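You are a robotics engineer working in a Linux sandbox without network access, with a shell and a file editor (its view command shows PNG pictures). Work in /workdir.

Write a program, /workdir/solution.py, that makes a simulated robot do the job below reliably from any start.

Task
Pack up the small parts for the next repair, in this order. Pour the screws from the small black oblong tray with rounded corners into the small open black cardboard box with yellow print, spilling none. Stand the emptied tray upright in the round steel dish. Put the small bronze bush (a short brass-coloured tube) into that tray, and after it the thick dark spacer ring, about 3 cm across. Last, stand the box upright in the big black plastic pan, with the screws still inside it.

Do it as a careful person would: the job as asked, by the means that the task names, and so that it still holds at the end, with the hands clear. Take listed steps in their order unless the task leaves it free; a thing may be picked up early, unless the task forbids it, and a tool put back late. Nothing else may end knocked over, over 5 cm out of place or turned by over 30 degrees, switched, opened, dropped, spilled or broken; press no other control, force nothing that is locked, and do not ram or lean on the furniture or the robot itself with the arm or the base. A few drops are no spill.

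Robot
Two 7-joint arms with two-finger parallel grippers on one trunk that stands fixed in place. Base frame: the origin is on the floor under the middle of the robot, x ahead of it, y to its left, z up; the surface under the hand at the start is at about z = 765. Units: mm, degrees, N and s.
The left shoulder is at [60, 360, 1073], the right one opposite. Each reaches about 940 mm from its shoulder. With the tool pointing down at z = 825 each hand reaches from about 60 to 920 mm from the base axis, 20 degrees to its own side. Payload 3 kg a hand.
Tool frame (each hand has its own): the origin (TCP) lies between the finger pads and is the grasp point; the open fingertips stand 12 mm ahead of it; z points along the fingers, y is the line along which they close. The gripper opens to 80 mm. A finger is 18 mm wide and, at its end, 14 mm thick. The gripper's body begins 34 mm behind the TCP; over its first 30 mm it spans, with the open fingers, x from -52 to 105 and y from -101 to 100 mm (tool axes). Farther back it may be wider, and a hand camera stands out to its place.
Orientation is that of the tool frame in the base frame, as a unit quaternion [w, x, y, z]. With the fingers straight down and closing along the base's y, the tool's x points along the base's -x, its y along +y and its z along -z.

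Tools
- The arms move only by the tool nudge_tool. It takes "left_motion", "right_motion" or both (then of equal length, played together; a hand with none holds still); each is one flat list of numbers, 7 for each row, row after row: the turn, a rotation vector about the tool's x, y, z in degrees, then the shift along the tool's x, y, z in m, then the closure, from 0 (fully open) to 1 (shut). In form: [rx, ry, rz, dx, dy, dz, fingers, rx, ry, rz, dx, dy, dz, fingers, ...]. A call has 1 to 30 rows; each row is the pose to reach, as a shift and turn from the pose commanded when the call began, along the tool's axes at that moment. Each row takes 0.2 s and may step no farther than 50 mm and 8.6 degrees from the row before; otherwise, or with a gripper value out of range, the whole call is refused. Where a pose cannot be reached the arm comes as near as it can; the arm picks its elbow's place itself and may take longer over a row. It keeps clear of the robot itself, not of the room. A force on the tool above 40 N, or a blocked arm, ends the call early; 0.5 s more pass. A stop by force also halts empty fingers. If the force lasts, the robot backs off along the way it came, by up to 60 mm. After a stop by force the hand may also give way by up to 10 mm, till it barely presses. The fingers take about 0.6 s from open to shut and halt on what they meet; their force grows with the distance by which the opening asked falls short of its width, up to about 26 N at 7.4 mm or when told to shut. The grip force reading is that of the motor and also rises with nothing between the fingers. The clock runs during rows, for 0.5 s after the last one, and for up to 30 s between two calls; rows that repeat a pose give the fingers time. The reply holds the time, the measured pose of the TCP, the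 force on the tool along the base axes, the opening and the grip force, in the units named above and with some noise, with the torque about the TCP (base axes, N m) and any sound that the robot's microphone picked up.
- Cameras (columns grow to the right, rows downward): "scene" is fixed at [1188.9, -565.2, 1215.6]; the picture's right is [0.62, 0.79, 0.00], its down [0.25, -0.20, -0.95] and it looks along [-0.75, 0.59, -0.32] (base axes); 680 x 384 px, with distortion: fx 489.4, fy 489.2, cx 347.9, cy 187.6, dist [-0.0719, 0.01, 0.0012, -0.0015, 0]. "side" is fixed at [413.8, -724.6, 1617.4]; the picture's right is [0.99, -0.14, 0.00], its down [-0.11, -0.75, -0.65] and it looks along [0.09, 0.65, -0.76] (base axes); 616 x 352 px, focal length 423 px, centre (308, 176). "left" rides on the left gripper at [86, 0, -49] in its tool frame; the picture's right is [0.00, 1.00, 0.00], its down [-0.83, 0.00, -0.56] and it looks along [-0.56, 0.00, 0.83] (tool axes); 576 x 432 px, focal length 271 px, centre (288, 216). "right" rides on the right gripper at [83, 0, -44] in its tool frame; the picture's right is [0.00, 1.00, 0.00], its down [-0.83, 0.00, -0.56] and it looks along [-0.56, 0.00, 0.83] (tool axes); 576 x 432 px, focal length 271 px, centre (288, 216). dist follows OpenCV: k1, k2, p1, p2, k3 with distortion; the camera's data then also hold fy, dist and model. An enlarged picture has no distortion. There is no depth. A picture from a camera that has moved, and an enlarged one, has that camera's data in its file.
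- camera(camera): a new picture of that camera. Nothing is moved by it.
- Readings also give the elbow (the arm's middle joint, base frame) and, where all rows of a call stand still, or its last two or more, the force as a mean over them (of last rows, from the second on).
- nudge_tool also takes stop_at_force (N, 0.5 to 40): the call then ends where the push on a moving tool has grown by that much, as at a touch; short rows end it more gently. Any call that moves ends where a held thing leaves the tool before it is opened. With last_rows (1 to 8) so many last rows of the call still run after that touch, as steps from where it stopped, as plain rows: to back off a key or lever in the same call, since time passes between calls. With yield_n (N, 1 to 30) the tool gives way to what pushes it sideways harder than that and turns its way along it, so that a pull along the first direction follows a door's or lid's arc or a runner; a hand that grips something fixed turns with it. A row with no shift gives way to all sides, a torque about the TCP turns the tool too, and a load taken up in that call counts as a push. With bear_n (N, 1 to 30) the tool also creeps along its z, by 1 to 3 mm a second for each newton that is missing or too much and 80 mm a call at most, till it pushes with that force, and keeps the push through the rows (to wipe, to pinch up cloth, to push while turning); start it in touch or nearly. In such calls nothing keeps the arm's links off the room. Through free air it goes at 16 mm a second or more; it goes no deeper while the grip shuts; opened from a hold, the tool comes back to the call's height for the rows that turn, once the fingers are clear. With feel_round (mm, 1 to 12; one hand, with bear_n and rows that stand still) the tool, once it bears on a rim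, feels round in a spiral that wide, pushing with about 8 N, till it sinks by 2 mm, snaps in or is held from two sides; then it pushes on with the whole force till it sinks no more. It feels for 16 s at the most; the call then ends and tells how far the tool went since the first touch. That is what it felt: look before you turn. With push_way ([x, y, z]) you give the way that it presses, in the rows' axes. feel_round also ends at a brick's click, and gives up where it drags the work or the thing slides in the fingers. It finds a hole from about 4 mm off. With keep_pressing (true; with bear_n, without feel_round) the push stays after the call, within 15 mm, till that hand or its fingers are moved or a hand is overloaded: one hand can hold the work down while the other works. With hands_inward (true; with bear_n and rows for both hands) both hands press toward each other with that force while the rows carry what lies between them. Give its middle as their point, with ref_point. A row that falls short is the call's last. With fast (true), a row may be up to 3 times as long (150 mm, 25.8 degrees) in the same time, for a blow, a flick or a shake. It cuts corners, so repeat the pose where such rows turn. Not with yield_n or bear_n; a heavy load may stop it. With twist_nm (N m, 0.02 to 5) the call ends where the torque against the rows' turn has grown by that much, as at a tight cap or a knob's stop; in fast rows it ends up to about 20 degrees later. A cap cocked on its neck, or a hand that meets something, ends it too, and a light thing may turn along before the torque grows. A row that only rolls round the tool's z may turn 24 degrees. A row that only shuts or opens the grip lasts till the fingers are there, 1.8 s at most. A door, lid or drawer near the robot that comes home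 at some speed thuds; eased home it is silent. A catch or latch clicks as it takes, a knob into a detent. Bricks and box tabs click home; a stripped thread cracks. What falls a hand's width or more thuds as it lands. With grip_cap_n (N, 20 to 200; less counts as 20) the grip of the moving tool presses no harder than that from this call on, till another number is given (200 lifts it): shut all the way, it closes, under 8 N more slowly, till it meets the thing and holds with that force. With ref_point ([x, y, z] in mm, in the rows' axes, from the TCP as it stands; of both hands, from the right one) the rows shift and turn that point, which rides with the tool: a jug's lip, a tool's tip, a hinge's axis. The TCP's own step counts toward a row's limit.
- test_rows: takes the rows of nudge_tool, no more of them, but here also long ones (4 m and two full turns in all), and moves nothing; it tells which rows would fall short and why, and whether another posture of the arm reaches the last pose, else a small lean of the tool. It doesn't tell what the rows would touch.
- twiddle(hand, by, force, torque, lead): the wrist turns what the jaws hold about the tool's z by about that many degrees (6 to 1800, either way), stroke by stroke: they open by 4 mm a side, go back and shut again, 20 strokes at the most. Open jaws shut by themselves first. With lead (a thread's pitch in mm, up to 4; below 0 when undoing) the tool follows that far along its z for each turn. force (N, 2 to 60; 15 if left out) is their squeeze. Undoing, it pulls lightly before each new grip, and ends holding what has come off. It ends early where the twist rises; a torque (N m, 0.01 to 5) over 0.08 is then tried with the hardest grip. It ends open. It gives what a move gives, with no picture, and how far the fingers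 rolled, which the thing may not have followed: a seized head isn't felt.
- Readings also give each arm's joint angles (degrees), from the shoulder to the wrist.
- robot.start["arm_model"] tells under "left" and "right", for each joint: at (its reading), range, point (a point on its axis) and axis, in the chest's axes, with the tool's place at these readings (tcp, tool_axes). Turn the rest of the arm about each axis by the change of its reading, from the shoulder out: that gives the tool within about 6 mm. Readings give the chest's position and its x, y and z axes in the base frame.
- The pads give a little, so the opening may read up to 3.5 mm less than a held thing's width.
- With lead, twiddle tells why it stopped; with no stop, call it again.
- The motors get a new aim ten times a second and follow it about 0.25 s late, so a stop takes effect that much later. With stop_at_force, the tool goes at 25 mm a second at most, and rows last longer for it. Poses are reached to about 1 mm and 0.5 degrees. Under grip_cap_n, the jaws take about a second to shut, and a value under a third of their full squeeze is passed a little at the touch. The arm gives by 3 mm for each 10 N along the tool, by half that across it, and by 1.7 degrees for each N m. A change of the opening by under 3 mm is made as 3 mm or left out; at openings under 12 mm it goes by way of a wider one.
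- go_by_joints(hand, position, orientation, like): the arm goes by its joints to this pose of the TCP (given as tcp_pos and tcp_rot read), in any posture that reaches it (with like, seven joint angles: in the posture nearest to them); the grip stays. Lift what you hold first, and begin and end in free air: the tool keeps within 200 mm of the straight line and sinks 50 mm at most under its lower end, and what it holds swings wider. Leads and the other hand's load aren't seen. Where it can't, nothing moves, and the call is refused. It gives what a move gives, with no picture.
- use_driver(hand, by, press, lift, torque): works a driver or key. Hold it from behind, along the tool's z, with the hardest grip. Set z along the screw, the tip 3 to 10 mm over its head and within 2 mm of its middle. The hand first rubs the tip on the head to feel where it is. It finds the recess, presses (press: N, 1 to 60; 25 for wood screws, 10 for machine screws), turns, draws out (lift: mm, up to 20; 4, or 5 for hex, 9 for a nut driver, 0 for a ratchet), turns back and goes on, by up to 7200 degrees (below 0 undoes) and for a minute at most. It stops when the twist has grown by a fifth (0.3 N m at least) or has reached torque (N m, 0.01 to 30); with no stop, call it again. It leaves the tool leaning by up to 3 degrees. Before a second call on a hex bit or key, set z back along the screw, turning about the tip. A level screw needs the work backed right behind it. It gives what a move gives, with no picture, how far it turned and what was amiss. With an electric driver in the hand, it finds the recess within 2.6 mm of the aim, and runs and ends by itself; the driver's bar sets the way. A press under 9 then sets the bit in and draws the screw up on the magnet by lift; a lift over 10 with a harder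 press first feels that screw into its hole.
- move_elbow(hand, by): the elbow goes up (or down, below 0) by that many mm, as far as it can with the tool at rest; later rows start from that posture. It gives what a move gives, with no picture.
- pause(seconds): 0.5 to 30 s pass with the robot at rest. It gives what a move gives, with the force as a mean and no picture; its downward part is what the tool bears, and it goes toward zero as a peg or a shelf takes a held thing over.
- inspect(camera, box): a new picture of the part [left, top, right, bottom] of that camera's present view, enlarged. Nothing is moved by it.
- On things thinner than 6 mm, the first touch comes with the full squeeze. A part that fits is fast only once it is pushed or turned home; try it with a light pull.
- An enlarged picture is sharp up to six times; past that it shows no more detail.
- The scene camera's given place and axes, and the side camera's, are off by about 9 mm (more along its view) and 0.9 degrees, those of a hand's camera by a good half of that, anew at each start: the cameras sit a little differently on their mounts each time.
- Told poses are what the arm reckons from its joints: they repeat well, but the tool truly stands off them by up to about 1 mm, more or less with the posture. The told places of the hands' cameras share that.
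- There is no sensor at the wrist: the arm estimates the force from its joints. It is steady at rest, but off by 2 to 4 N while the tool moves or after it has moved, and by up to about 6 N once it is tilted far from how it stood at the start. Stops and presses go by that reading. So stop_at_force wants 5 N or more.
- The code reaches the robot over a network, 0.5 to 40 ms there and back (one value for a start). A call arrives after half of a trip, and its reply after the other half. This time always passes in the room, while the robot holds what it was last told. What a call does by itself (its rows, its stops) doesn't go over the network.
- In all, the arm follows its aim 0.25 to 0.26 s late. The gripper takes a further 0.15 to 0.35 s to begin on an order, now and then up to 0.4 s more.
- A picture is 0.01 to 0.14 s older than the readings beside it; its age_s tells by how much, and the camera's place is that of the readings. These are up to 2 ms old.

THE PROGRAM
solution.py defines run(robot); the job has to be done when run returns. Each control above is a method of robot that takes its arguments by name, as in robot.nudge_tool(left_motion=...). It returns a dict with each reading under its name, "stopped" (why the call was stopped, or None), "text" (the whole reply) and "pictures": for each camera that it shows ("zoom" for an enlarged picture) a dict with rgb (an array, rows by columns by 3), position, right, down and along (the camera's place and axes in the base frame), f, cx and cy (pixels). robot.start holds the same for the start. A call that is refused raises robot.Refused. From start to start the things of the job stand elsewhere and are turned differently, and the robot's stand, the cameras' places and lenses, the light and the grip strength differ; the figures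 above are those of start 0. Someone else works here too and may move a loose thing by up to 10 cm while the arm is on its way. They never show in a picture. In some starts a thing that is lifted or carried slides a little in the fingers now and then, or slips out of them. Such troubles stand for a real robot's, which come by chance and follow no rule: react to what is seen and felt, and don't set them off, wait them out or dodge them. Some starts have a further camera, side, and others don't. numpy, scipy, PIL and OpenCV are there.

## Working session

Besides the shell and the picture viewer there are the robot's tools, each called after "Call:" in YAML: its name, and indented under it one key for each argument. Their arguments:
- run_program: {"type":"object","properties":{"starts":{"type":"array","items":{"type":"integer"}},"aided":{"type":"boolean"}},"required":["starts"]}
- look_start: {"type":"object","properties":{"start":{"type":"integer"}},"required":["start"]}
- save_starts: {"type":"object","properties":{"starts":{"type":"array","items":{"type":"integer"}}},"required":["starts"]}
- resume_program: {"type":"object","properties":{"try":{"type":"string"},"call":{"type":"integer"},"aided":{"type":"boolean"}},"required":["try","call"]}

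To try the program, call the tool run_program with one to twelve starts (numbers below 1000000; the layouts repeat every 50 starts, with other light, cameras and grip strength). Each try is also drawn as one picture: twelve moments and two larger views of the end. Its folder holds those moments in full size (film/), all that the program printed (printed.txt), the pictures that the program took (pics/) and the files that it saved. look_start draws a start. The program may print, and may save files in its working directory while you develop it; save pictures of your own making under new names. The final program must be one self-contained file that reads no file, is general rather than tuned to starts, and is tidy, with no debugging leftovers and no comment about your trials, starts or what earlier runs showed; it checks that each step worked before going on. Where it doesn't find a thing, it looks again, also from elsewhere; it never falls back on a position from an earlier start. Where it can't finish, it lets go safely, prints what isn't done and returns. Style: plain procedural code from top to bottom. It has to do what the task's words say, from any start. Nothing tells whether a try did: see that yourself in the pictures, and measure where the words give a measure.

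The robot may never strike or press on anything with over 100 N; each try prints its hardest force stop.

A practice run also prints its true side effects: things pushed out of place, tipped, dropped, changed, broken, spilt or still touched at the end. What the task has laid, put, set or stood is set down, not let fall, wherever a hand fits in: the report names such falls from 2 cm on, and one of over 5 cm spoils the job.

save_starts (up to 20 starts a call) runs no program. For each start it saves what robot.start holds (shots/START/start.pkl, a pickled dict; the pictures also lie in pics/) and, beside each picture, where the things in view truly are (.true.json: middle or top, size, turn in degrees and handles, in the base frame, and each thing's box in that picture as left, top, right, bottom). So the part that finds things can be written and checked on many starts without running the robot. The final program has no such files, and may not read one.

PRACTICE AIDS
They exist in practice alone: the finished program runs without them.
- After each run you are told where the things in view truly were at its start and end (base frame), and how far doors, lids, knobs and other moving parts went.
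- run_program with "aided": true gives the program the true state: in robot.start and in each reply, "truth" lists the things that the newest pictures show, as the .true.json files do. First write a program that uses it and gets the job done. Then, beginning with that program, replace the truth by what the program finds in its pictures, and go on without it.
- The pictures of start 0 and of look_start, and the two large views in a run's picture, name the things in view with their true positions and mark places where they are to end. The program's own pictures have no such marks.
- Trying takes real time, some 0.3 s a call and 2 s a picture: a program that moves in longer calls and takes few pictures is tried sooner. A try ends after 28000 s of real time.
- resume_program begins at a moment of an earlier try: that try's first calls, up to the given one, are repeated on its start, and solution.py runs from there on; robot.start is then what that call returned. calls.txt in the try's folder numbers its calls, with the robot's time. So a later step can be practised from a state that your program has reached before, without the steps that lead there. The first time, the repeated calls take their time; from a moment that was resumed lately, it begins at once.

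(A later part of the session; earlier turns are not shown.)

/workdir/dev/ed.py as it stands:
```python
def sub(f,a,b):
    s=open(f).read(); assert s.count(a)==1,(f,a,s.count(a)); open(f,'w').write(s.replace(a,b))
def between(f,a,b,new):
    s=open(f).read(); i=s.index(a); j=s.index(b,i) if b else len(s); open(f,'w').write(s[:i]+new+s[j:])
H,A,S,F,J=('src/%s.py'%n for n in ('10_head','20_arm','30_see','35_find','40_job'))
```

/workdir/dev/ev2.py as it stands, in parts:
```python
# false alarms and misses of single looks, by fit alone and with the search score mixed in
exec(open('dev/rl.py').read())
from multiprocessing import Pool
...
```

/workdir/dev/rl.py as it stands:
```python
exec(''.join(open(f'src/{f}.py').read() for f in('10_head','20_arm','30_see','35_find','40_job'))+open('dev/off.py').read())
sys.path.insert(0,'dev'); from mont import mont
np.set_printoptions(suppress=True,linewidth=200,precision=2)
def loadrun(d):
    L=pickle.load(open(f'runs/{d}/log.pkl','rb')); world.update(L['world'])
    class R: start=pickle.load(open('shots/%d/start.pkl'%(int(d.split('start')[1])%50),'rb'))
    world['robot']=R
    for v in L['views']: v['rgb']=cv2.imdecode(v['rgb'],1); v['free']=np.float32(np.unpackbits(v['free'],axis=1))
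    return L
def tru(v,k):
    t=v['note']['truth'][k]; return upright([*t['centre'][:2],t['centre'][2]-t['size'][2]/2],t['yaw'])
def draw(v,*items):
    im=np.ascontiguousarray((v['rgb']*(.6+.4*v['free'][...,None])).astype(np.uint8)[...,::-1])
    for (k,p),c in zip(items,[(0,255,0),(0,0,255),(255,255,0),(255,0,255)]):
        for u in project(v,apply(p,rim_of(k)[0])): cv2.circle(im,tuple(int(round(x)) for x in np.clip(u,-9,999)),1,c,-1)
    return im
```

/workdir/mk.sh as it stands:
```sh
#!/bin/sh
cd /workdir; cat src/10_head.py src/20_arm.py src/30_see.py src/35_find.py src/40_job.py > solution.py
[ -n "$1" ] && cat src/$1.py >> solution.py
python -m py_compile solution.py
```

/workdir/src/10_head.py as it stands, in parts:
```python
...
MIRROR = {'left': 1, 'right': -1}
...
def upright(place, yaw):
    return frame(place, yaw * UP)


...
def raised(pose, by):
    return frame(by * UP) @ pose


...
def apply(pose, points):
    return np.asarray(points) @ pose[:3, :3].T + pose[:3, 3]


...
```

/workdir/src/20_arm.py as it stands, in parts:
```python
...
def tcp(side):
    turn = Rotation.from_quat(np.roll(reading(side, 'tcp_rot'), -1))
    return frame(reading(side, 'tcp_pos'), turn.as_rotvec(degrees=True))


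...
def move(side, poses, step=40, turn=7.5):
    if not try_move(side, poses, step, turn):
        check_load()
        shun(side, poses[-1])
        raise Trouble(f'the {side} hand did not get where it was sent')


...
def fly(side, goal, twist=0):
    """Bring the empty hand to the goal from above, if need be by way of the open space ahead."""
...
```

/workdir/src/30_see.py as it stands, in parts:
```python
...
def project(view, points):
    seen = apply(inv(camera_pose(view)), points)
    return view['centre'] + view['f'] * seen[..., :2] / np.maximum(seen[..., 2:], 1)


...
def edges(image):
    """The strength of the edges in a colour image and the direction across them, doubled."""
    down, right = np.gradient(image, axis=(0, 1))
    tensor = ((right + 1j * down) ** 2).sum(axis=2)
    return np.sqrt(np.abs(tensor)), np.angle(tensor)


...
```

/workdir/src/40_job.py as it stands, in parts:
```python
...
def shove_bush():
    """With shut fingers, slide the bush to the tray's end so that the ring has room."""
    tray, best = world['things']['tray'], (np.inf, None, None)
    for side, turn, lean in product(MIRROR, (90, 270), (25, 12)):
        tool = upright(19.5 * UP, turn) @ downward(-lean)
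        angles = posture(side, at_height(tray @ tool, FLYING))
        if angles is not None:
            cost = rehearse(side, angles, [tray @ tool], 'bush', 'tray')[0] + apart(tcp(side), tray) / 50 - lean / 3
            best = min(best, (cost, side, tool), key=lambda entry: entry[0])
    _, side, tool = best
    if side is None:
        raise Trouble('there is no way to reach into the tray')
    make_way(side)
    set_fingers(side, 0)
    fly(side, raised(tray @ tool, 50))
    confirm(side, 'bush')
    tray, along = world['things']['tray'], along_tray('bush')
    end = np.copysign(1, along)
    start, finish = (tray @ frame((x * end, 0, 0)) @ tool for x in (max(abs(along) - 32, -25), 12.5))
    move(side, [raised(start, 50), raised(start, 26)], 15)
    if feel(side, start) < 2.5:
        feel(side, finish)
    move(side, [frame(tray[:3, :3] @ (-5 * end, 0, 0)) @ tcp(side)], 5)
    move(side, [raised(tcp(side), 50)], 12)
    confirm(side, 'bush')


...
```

View /tmp/m.png

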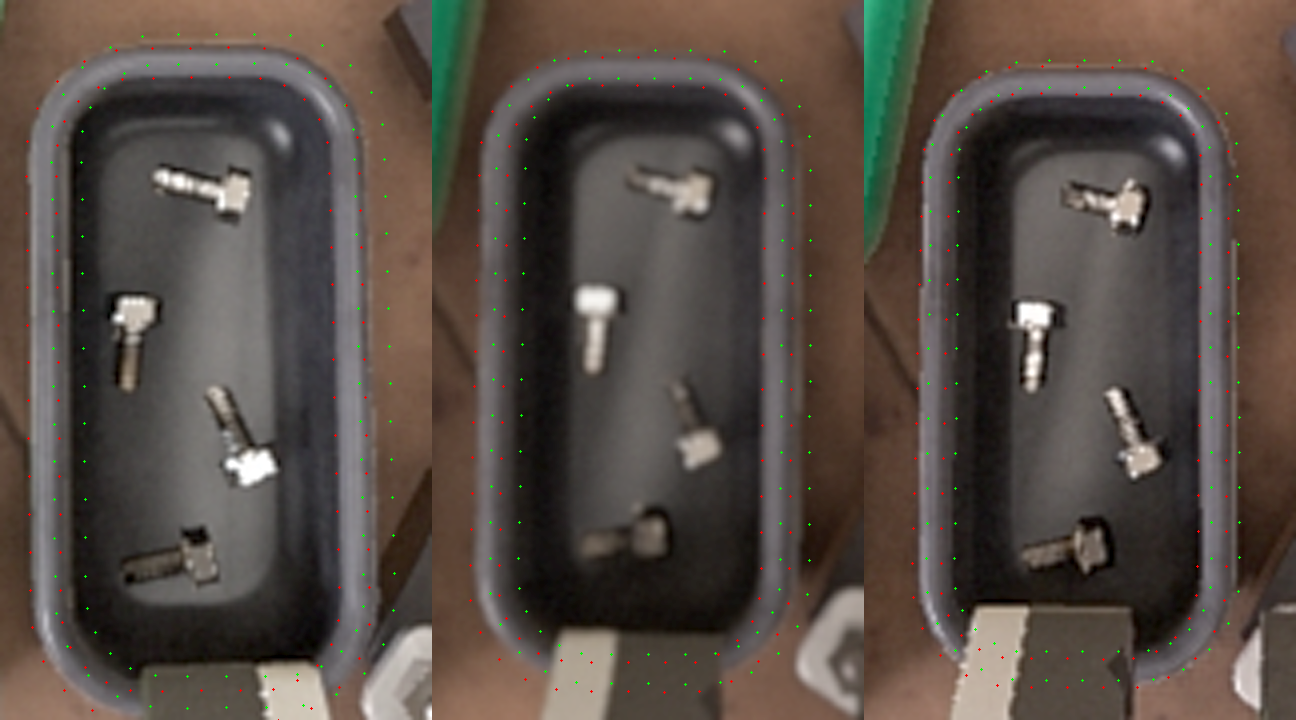

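View /tmp/m2.png

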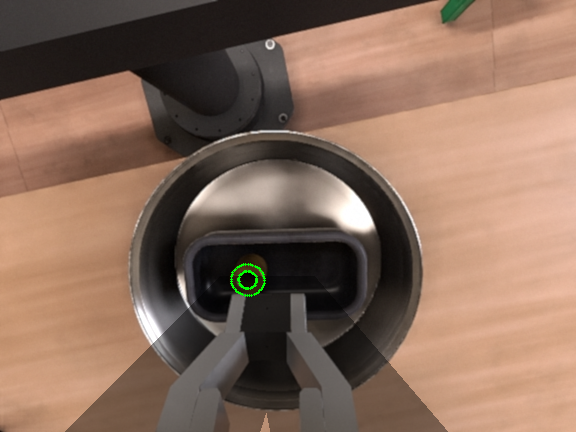

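```bash
cd /workdir && cat > /tmp/d9.py <<'E'
exec(open('dev/rl.py').read())
ims=[]
def middle(views):
    s=np.percentile([edges(np.log(cv2.GaussianBlur(np.float32(v['rgb']),(0,0),1)+15))[0] for v in views],30,axis=0).astype(np.float32)
    s=s/(s+.05)
    s=(s-cv2.GaussianBlur(s,(0,0),4))*(1-views[0]['free'])
    s=s[:340]
    sh=np.arange(-50,51); c=np.array([(s*np.roll(s[:,::-1],k,axis=1)).sum() for k in sh])/(s*s).sum()
    k=c.argmax(); d=.5*(c[k-1]-c[k+1])/(c[k-1]-2*c[k]+c[k+1])
    other=c[np.abs(sh-sh[k])>6].max()
    return (sh[k]+d)/2,c[k],other,s
for d in sorted(glob.glob('runs/01[78]_start*')):
    d=d[5:]; L=loadrun(d); out=[]
    for side in MIRROR:
        V=[v for v in L['views'][:18] if v['side']==side]; o,c,c2,s=middle(V); v=V[0]
        P=apply(v['note']['tcp'],(5,0,0)); u=project(v,P)[0]-287.5; depth=apply(inv(v['told']),P)[2]
        out.append('%s seen %.1f pred %.1f  => %.1f mm (c %.2f/%.2f)'%(side[0],o,u,(o-u)*depth/v['f'],c,c2))
        if len(ims)<6 and side=='left': ims.append(np.uint8(np.clip(s[220:]*600+60,0,255)))
    print(d[4:],' | '.join(out),v['f'],v['centre'])
cv2.imwrite('/tmp/m.png',np.vstack([np.hstack(ims[i:i+2]) for i in(0,2,4)]))
E
python /tmp/d9.py
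```

```text
start2 l seen 7.9 pred 9.3  => -0.4 mm (c 0.65/0.28) | r seen 4.0 pred 2.1  => 0.6 mm (c 0.76/0.20) 270.9 [287.5 215.5]
start4 l seen -1.2 pred -1.6  => 0.1 mm (c 0.58/0.24) | r seen 10.7 pred 8.9  => 0.6 mm (c 0.39/0.24) 270.9 [287.5 215.5]
start5 l seen 7.1 pred 7.9  => -0.3 mm (c 0.59/0.13) | r seen -10.6 pred -10.8  => 0.1 mm (c 0.60/0.29) 270.9 [287.5 215.5]
start6 l seen -6.9 pred -4.4  => -0.8 mm (c 0.62/0.26) | r seen -14.1 pred -15.4  => 0.4 mm (c 0.47/0.30) 270.9 [287.5 215.5]
start7 l seen -15.1 pred -15.9  => 0.2 mm (c 0.46/0.15) | r seen 1.5 pred 3.4  => -0.6 mm (c 0.67/0.26) 270.9 [287.5 215.5]
start9 l seen -16.3 pred -11.8  => -1.4 mm (c 0.41/0.20) | r seen 9.1 pred 11.8  => -0.8 mm (c 0.31/0.22) 270.9 [287.5 215.5]
start10 l seen -10.5 pred -12.1  => 0.5 mm (c 0.54/0.27) | r seen 6.4 pred 5.3  => 0.3 mm (c 0.60/0.31) 270.9 [287.5 215.5]
start11 l seen -4.4 pred -3.0  => -0.5 mm (c 0.66/0.25) | r seen -1.9 pred -0.3  => -0.5 mm (c 0.72/0.28) 270.9 [287.5 215.5]
start12 l seen 6.4 pred 7.4  => -0.3 mm (c 0.60/0.22) | r seen 11.4 pred 13.1  => -0.5 mm (c 0.59/0.30) 270.9 [287.5 215.5]
start13 l seen -16.6 pred -16.3  => -0.1 mm (c 0.38/0.21) | r seen 5.8 pred 7.9  => -0.7 mm (c 0.73/0.22) 270.9 [287.5 215.5]
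start14 l seen -6.8 pred -7.2  => 0.1 mm (c 0.61/0.24) | r seen 2.7 pred 0.8  => 0.6 mm (c 0.72/0.26) 270.9 [287.5 215.5]
start15 l seen 17.8 pred 17.1  => 0.2 mm (c 0.48/0.19) | r seen 1.4 pred -0.3  => 0.5 mm (c 0.51/0.21) 270.9 [287.5 215.5]
start16 l seen -3.8 pred -4.9  => 0.4 mm (c 0.62/0.22) | r seen 2.5 pred 3.8  => -0.4 mm (c 0.73/0.25) 270.9 [287.5 215.5]
start17 l seen -1.1 pred 0.4  => -0.5 mm (c 0.41/0.16) | r seen 5.2 pred 3.6  => 0.5 mm (c 0.11/0.09) 270.9 [287.5 215.5]
start18 l seen 12.4 pred 15.5  => -1.0 mm (c 0.60/0.31) | r seen 8.9 pred 12.1  => -1.0 mm (c 0.51/0.21) 270.9 [287.5 215.5]
start19 l seen -21.2 pred -22.1  => 0.3 mm (c 0.42/0.18) | r seen 15.6 pred 17.4  => -0.6 mm (c 0.52/0.31) 270.9 [287.5 215.5]
```

View /tmp/m.png

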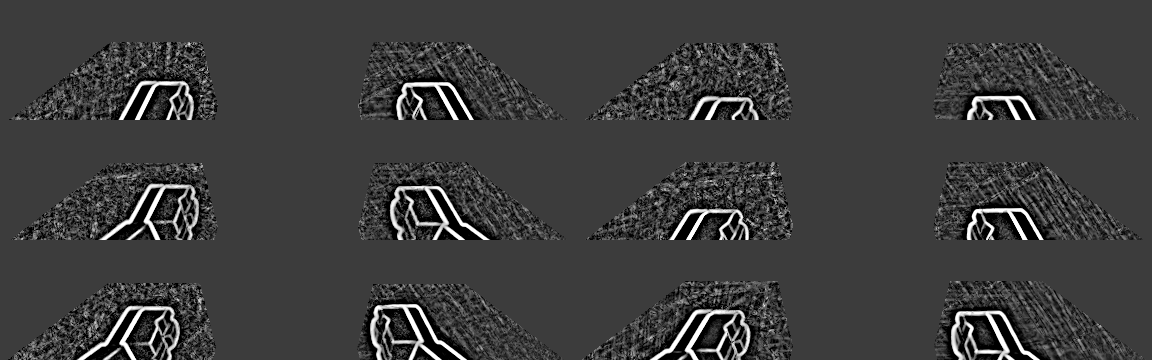

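```bash
cd /workdir && cat > /tmp/d10.py <<'E'
exec(open('dev/rl.py').read())
L=loadrun('018_start18')
for e in L['log']:
    t=[x for x in (e[6] or []) if x['name']=='screw tray']
    if e[3][0,3]>750 and e[1]>100 and e[3][2,3]<900: print(e[0][:5],e[1],e[7],e[3][:3,3],e[5],e[8]['right'][1],t and (t[0]['centre'],t[0]['yaw']))
T=upright((850,-76,765),-28)
print([apply(inv(T),e[3][:3,3]) for e in L['log'] if e[3][0,3]>750 and e[3][2,3]<803])
print('others')
for d in sorted(glob.glob('runs/01[78]_start*')):
    L=loadrun(d[5:]); T=tru(L['views'][17],'tray')
    for a,b in zip(L['log'],L['log'][1:]):
        if a[7] is None and b[7]=='tray':
            i=2 if a[2][0,3]>700 else 3; s='left' if i==2 else 'right'
            print(d[9:],s,apply(inv(T),a[i][:3,3]),a[i+2],a[8][s][1],end=' | ')
    print()
E
python /tmp/d10.py
```

```text
nudge 138.8 None [830.8 -41.2 854.9] 12.4 [0.6, -1.5, -2.0] ([850.0, -76.0, 776.0], -28.0)
nudge 141.2 None [830.2 -36.5 826. ] 12.4 [0.9, -4.3, -0.8] ([850.0, -76.0, 776.0], -28.0)
nudge 144.1 None [830.  -37.3 797.2] 12.4 [-1.2, -4.2, -1.3] ([850.0, -76.0, 776.0], -28.0)
pause 145.7 None [830.  -37.3 797.4] 12.4 [-1.4, -4.2, -1.3] ([850.0, -76.0, 776.0], -28.0)
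nudge 146.8 None [830.  -37.3 797.4] 12.4 [-1.4, -4.2, -1.2] ([850.0, -76.0, 776.0], -28.0)
nudge 148.3 None [829.6 -36.8 870.3] 12.4 [-1.2, -2.1, -0.7] ([850.0, -76.0, 776.0], -28.0)
nudge 168.3 None [809.8 -76.6 857. ] 12.4 [-0.3, -2.7, -0.6] ([850.0, -76.0, 776.0], -28.0)
nudge 170.2 None [809.9 -76.9 827.6] 12.4 [0.4, -2.2, -0.5] ([850.0, -76.0, 776.0], -28.0)
nudge 172.9 None [808.7 -75.7 794.9] 12.4 [0.2, -3.1, -0.5] ([850.0, -76.0, 776.0], -28.0)
nudge 174.3 None [808.8 -75.7 794.8] 2.4 [0.2, -3.2, -0.5] ([851.0, -75.0, 776.0], -28.0)
nudge 175.4 tray [809.9 -75.7 807.1] 2.4 [-1.8, -2.5, -0.4] ([852.0, -75.0, 788.0], -28.0)
nudge 176.9 tray [808.5 -76.5 857.6] 2.4 [-0.7, -2.3, -2.8] ([850.0, -75.0, 839.0], -27.0)
[array([-35.83,  24.78,  32.2 ]), array([-35.83,  24.78,  32.4 ]), array([-35.83,  24.78,  32.4 ]), array([-36.61, -19.12,  29.9 ]), array([-36.52, -19.08,  29.8 ])]
others
start2 left [-34.83 -23.96  28.5 ] 2.4 [-0.5, -2.2, 4.2] | 
start4 right [-35.09 -18.77  28.9 ] 2.7 [1.8, 0.7, 0.1] | 
start5 left [-35.34 -23.21  28.1 ] 2.6 [-0.5, -3.0, 2.0] | 
start6 left [-35.61 -19.73  28.2 ] 2.4 [-5.0, -0.6, 3.3] | start6 left [-36.97 -20.79  29.1 ] 2.4 [-3.7, -0.9, 4.3] | start6 left [-51.9  -12.08  30.9 ] 2.4 [-3.7, -1.3, 7.6] | 
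start7 right [-35.55 -20.26  28.6 ] 2.7 [-0.9, -0.3, 4.2] | start7 right [-36.34 -18.98  29.3 ] 2.7 [0.3, 1.9, 1.3] | 
start9 left [-34.41 -20.9   28.4 ] 2.6 [-0.4, -1.1, 3.2] | 
start10 left [-34.76 -21.54  28.  ] 2.4 [-1.1, -1.2, 2.5] | 
start11 left [-33.87 -21.07  28.5 ] 2.6 [-2.2, 2.6, -1.6] | 
start12 left [-35.02 -21.68  28.9 ] 2.3 [-3.4, 0.3, 5.2] | 
start13 left [-34.55  21.95  27.8 ] 2.9 [0.6, -2.3, 1.3] | 
start14 left [-35.01 -18.73  28.8 ] 2.7 [-1.3, -0.8, 3.6] | 
start15 right [-34.34  22.63  27.4 ] 2.9 [-0.1, 1.7, -2.6] | 
start16 left [-34.9  -21.05  29.1 ] 2.6 [-1.7, 0.3, 2.4] | 
start17 right [-35.96 -21.61  28.2 ] 2.8 [0.3, -4.1, 2.3] | 
start18 right [-36.52 -19.08  29.8 ] 2.4 [0.2, -3.2, -0.5] | 
start19 left [-34.86 -21.14  28.9 ] 2.4 [-1.7, -2.5, 3.7] | 
```

```bash
cd /workdir && cat > /tmp/d11.py <<'E'
exec(open('dev/rl.py').read())
L=loadrun('018_start19'); c=L['views'][29]['note']['clock']; print(c)
for e in L['log']:
    if c-8<e[1]<c+4: print(e[0][:5],e[1],e[7],e[2][:3,3],e[4],e[5])
print(L['views'][29]['side'])
cv2.imwrite('/tmp/m.png',np.hstack([L['views'][i]['rgb'][150:,100:450,::-1] for i in (28,29)]+[v['rgb'][150:,100:450,::-1] for v in L['views'][30:] if 'shove_bush' in v['note']['by']][:2]))
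E
python /tmp/d11.py; grep -c . runs/018_start19/calls.txt
```

```text
210.6
pause 203.4 bush [328.7 136.4 795.3] 17.0 79.9
nudge 204.7 bush [327.9 136.8 795.5] 23.0 79.9
nudge 206.0 None [328.2 135.9 821.1] 23.0 79.9
nudge 207.2 None [328.3 136.1 866.3] 23.0 79.9
nudge 209.9 None [328.2 136.  866.1] 0.0 79.9
nudge 210.6 None [330.3 151.2 844.2] 0.0 79.9
nudge 212.9 None [330.1 151.  869.1] 0.0 79.9
nudge 214.0 None [330.7 151.  960.8] 0.0 79.9
left
169
```

View /tmp/m.png

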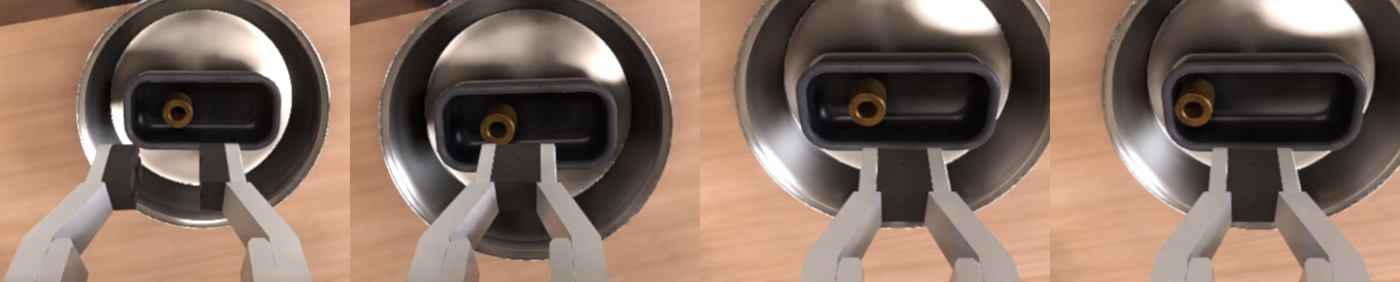

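```bash
cd /workdir && cat > /tmp/e.py <<'E'
exec(open('dev/ed.py').read())
sub(J,"    fly(side, raised(tray @ tool, 50))\n","    fly(side, raised(tray @ tool, 72))\n")
sub(J,"    move(side, [raised(tcp(side), 50)], 12)\n","    move(side, [raised(tcp(side), 72)], 12)\n")
E
python /tmp/e.py && ./mk.sh dbg
```

```text
(no output)
```

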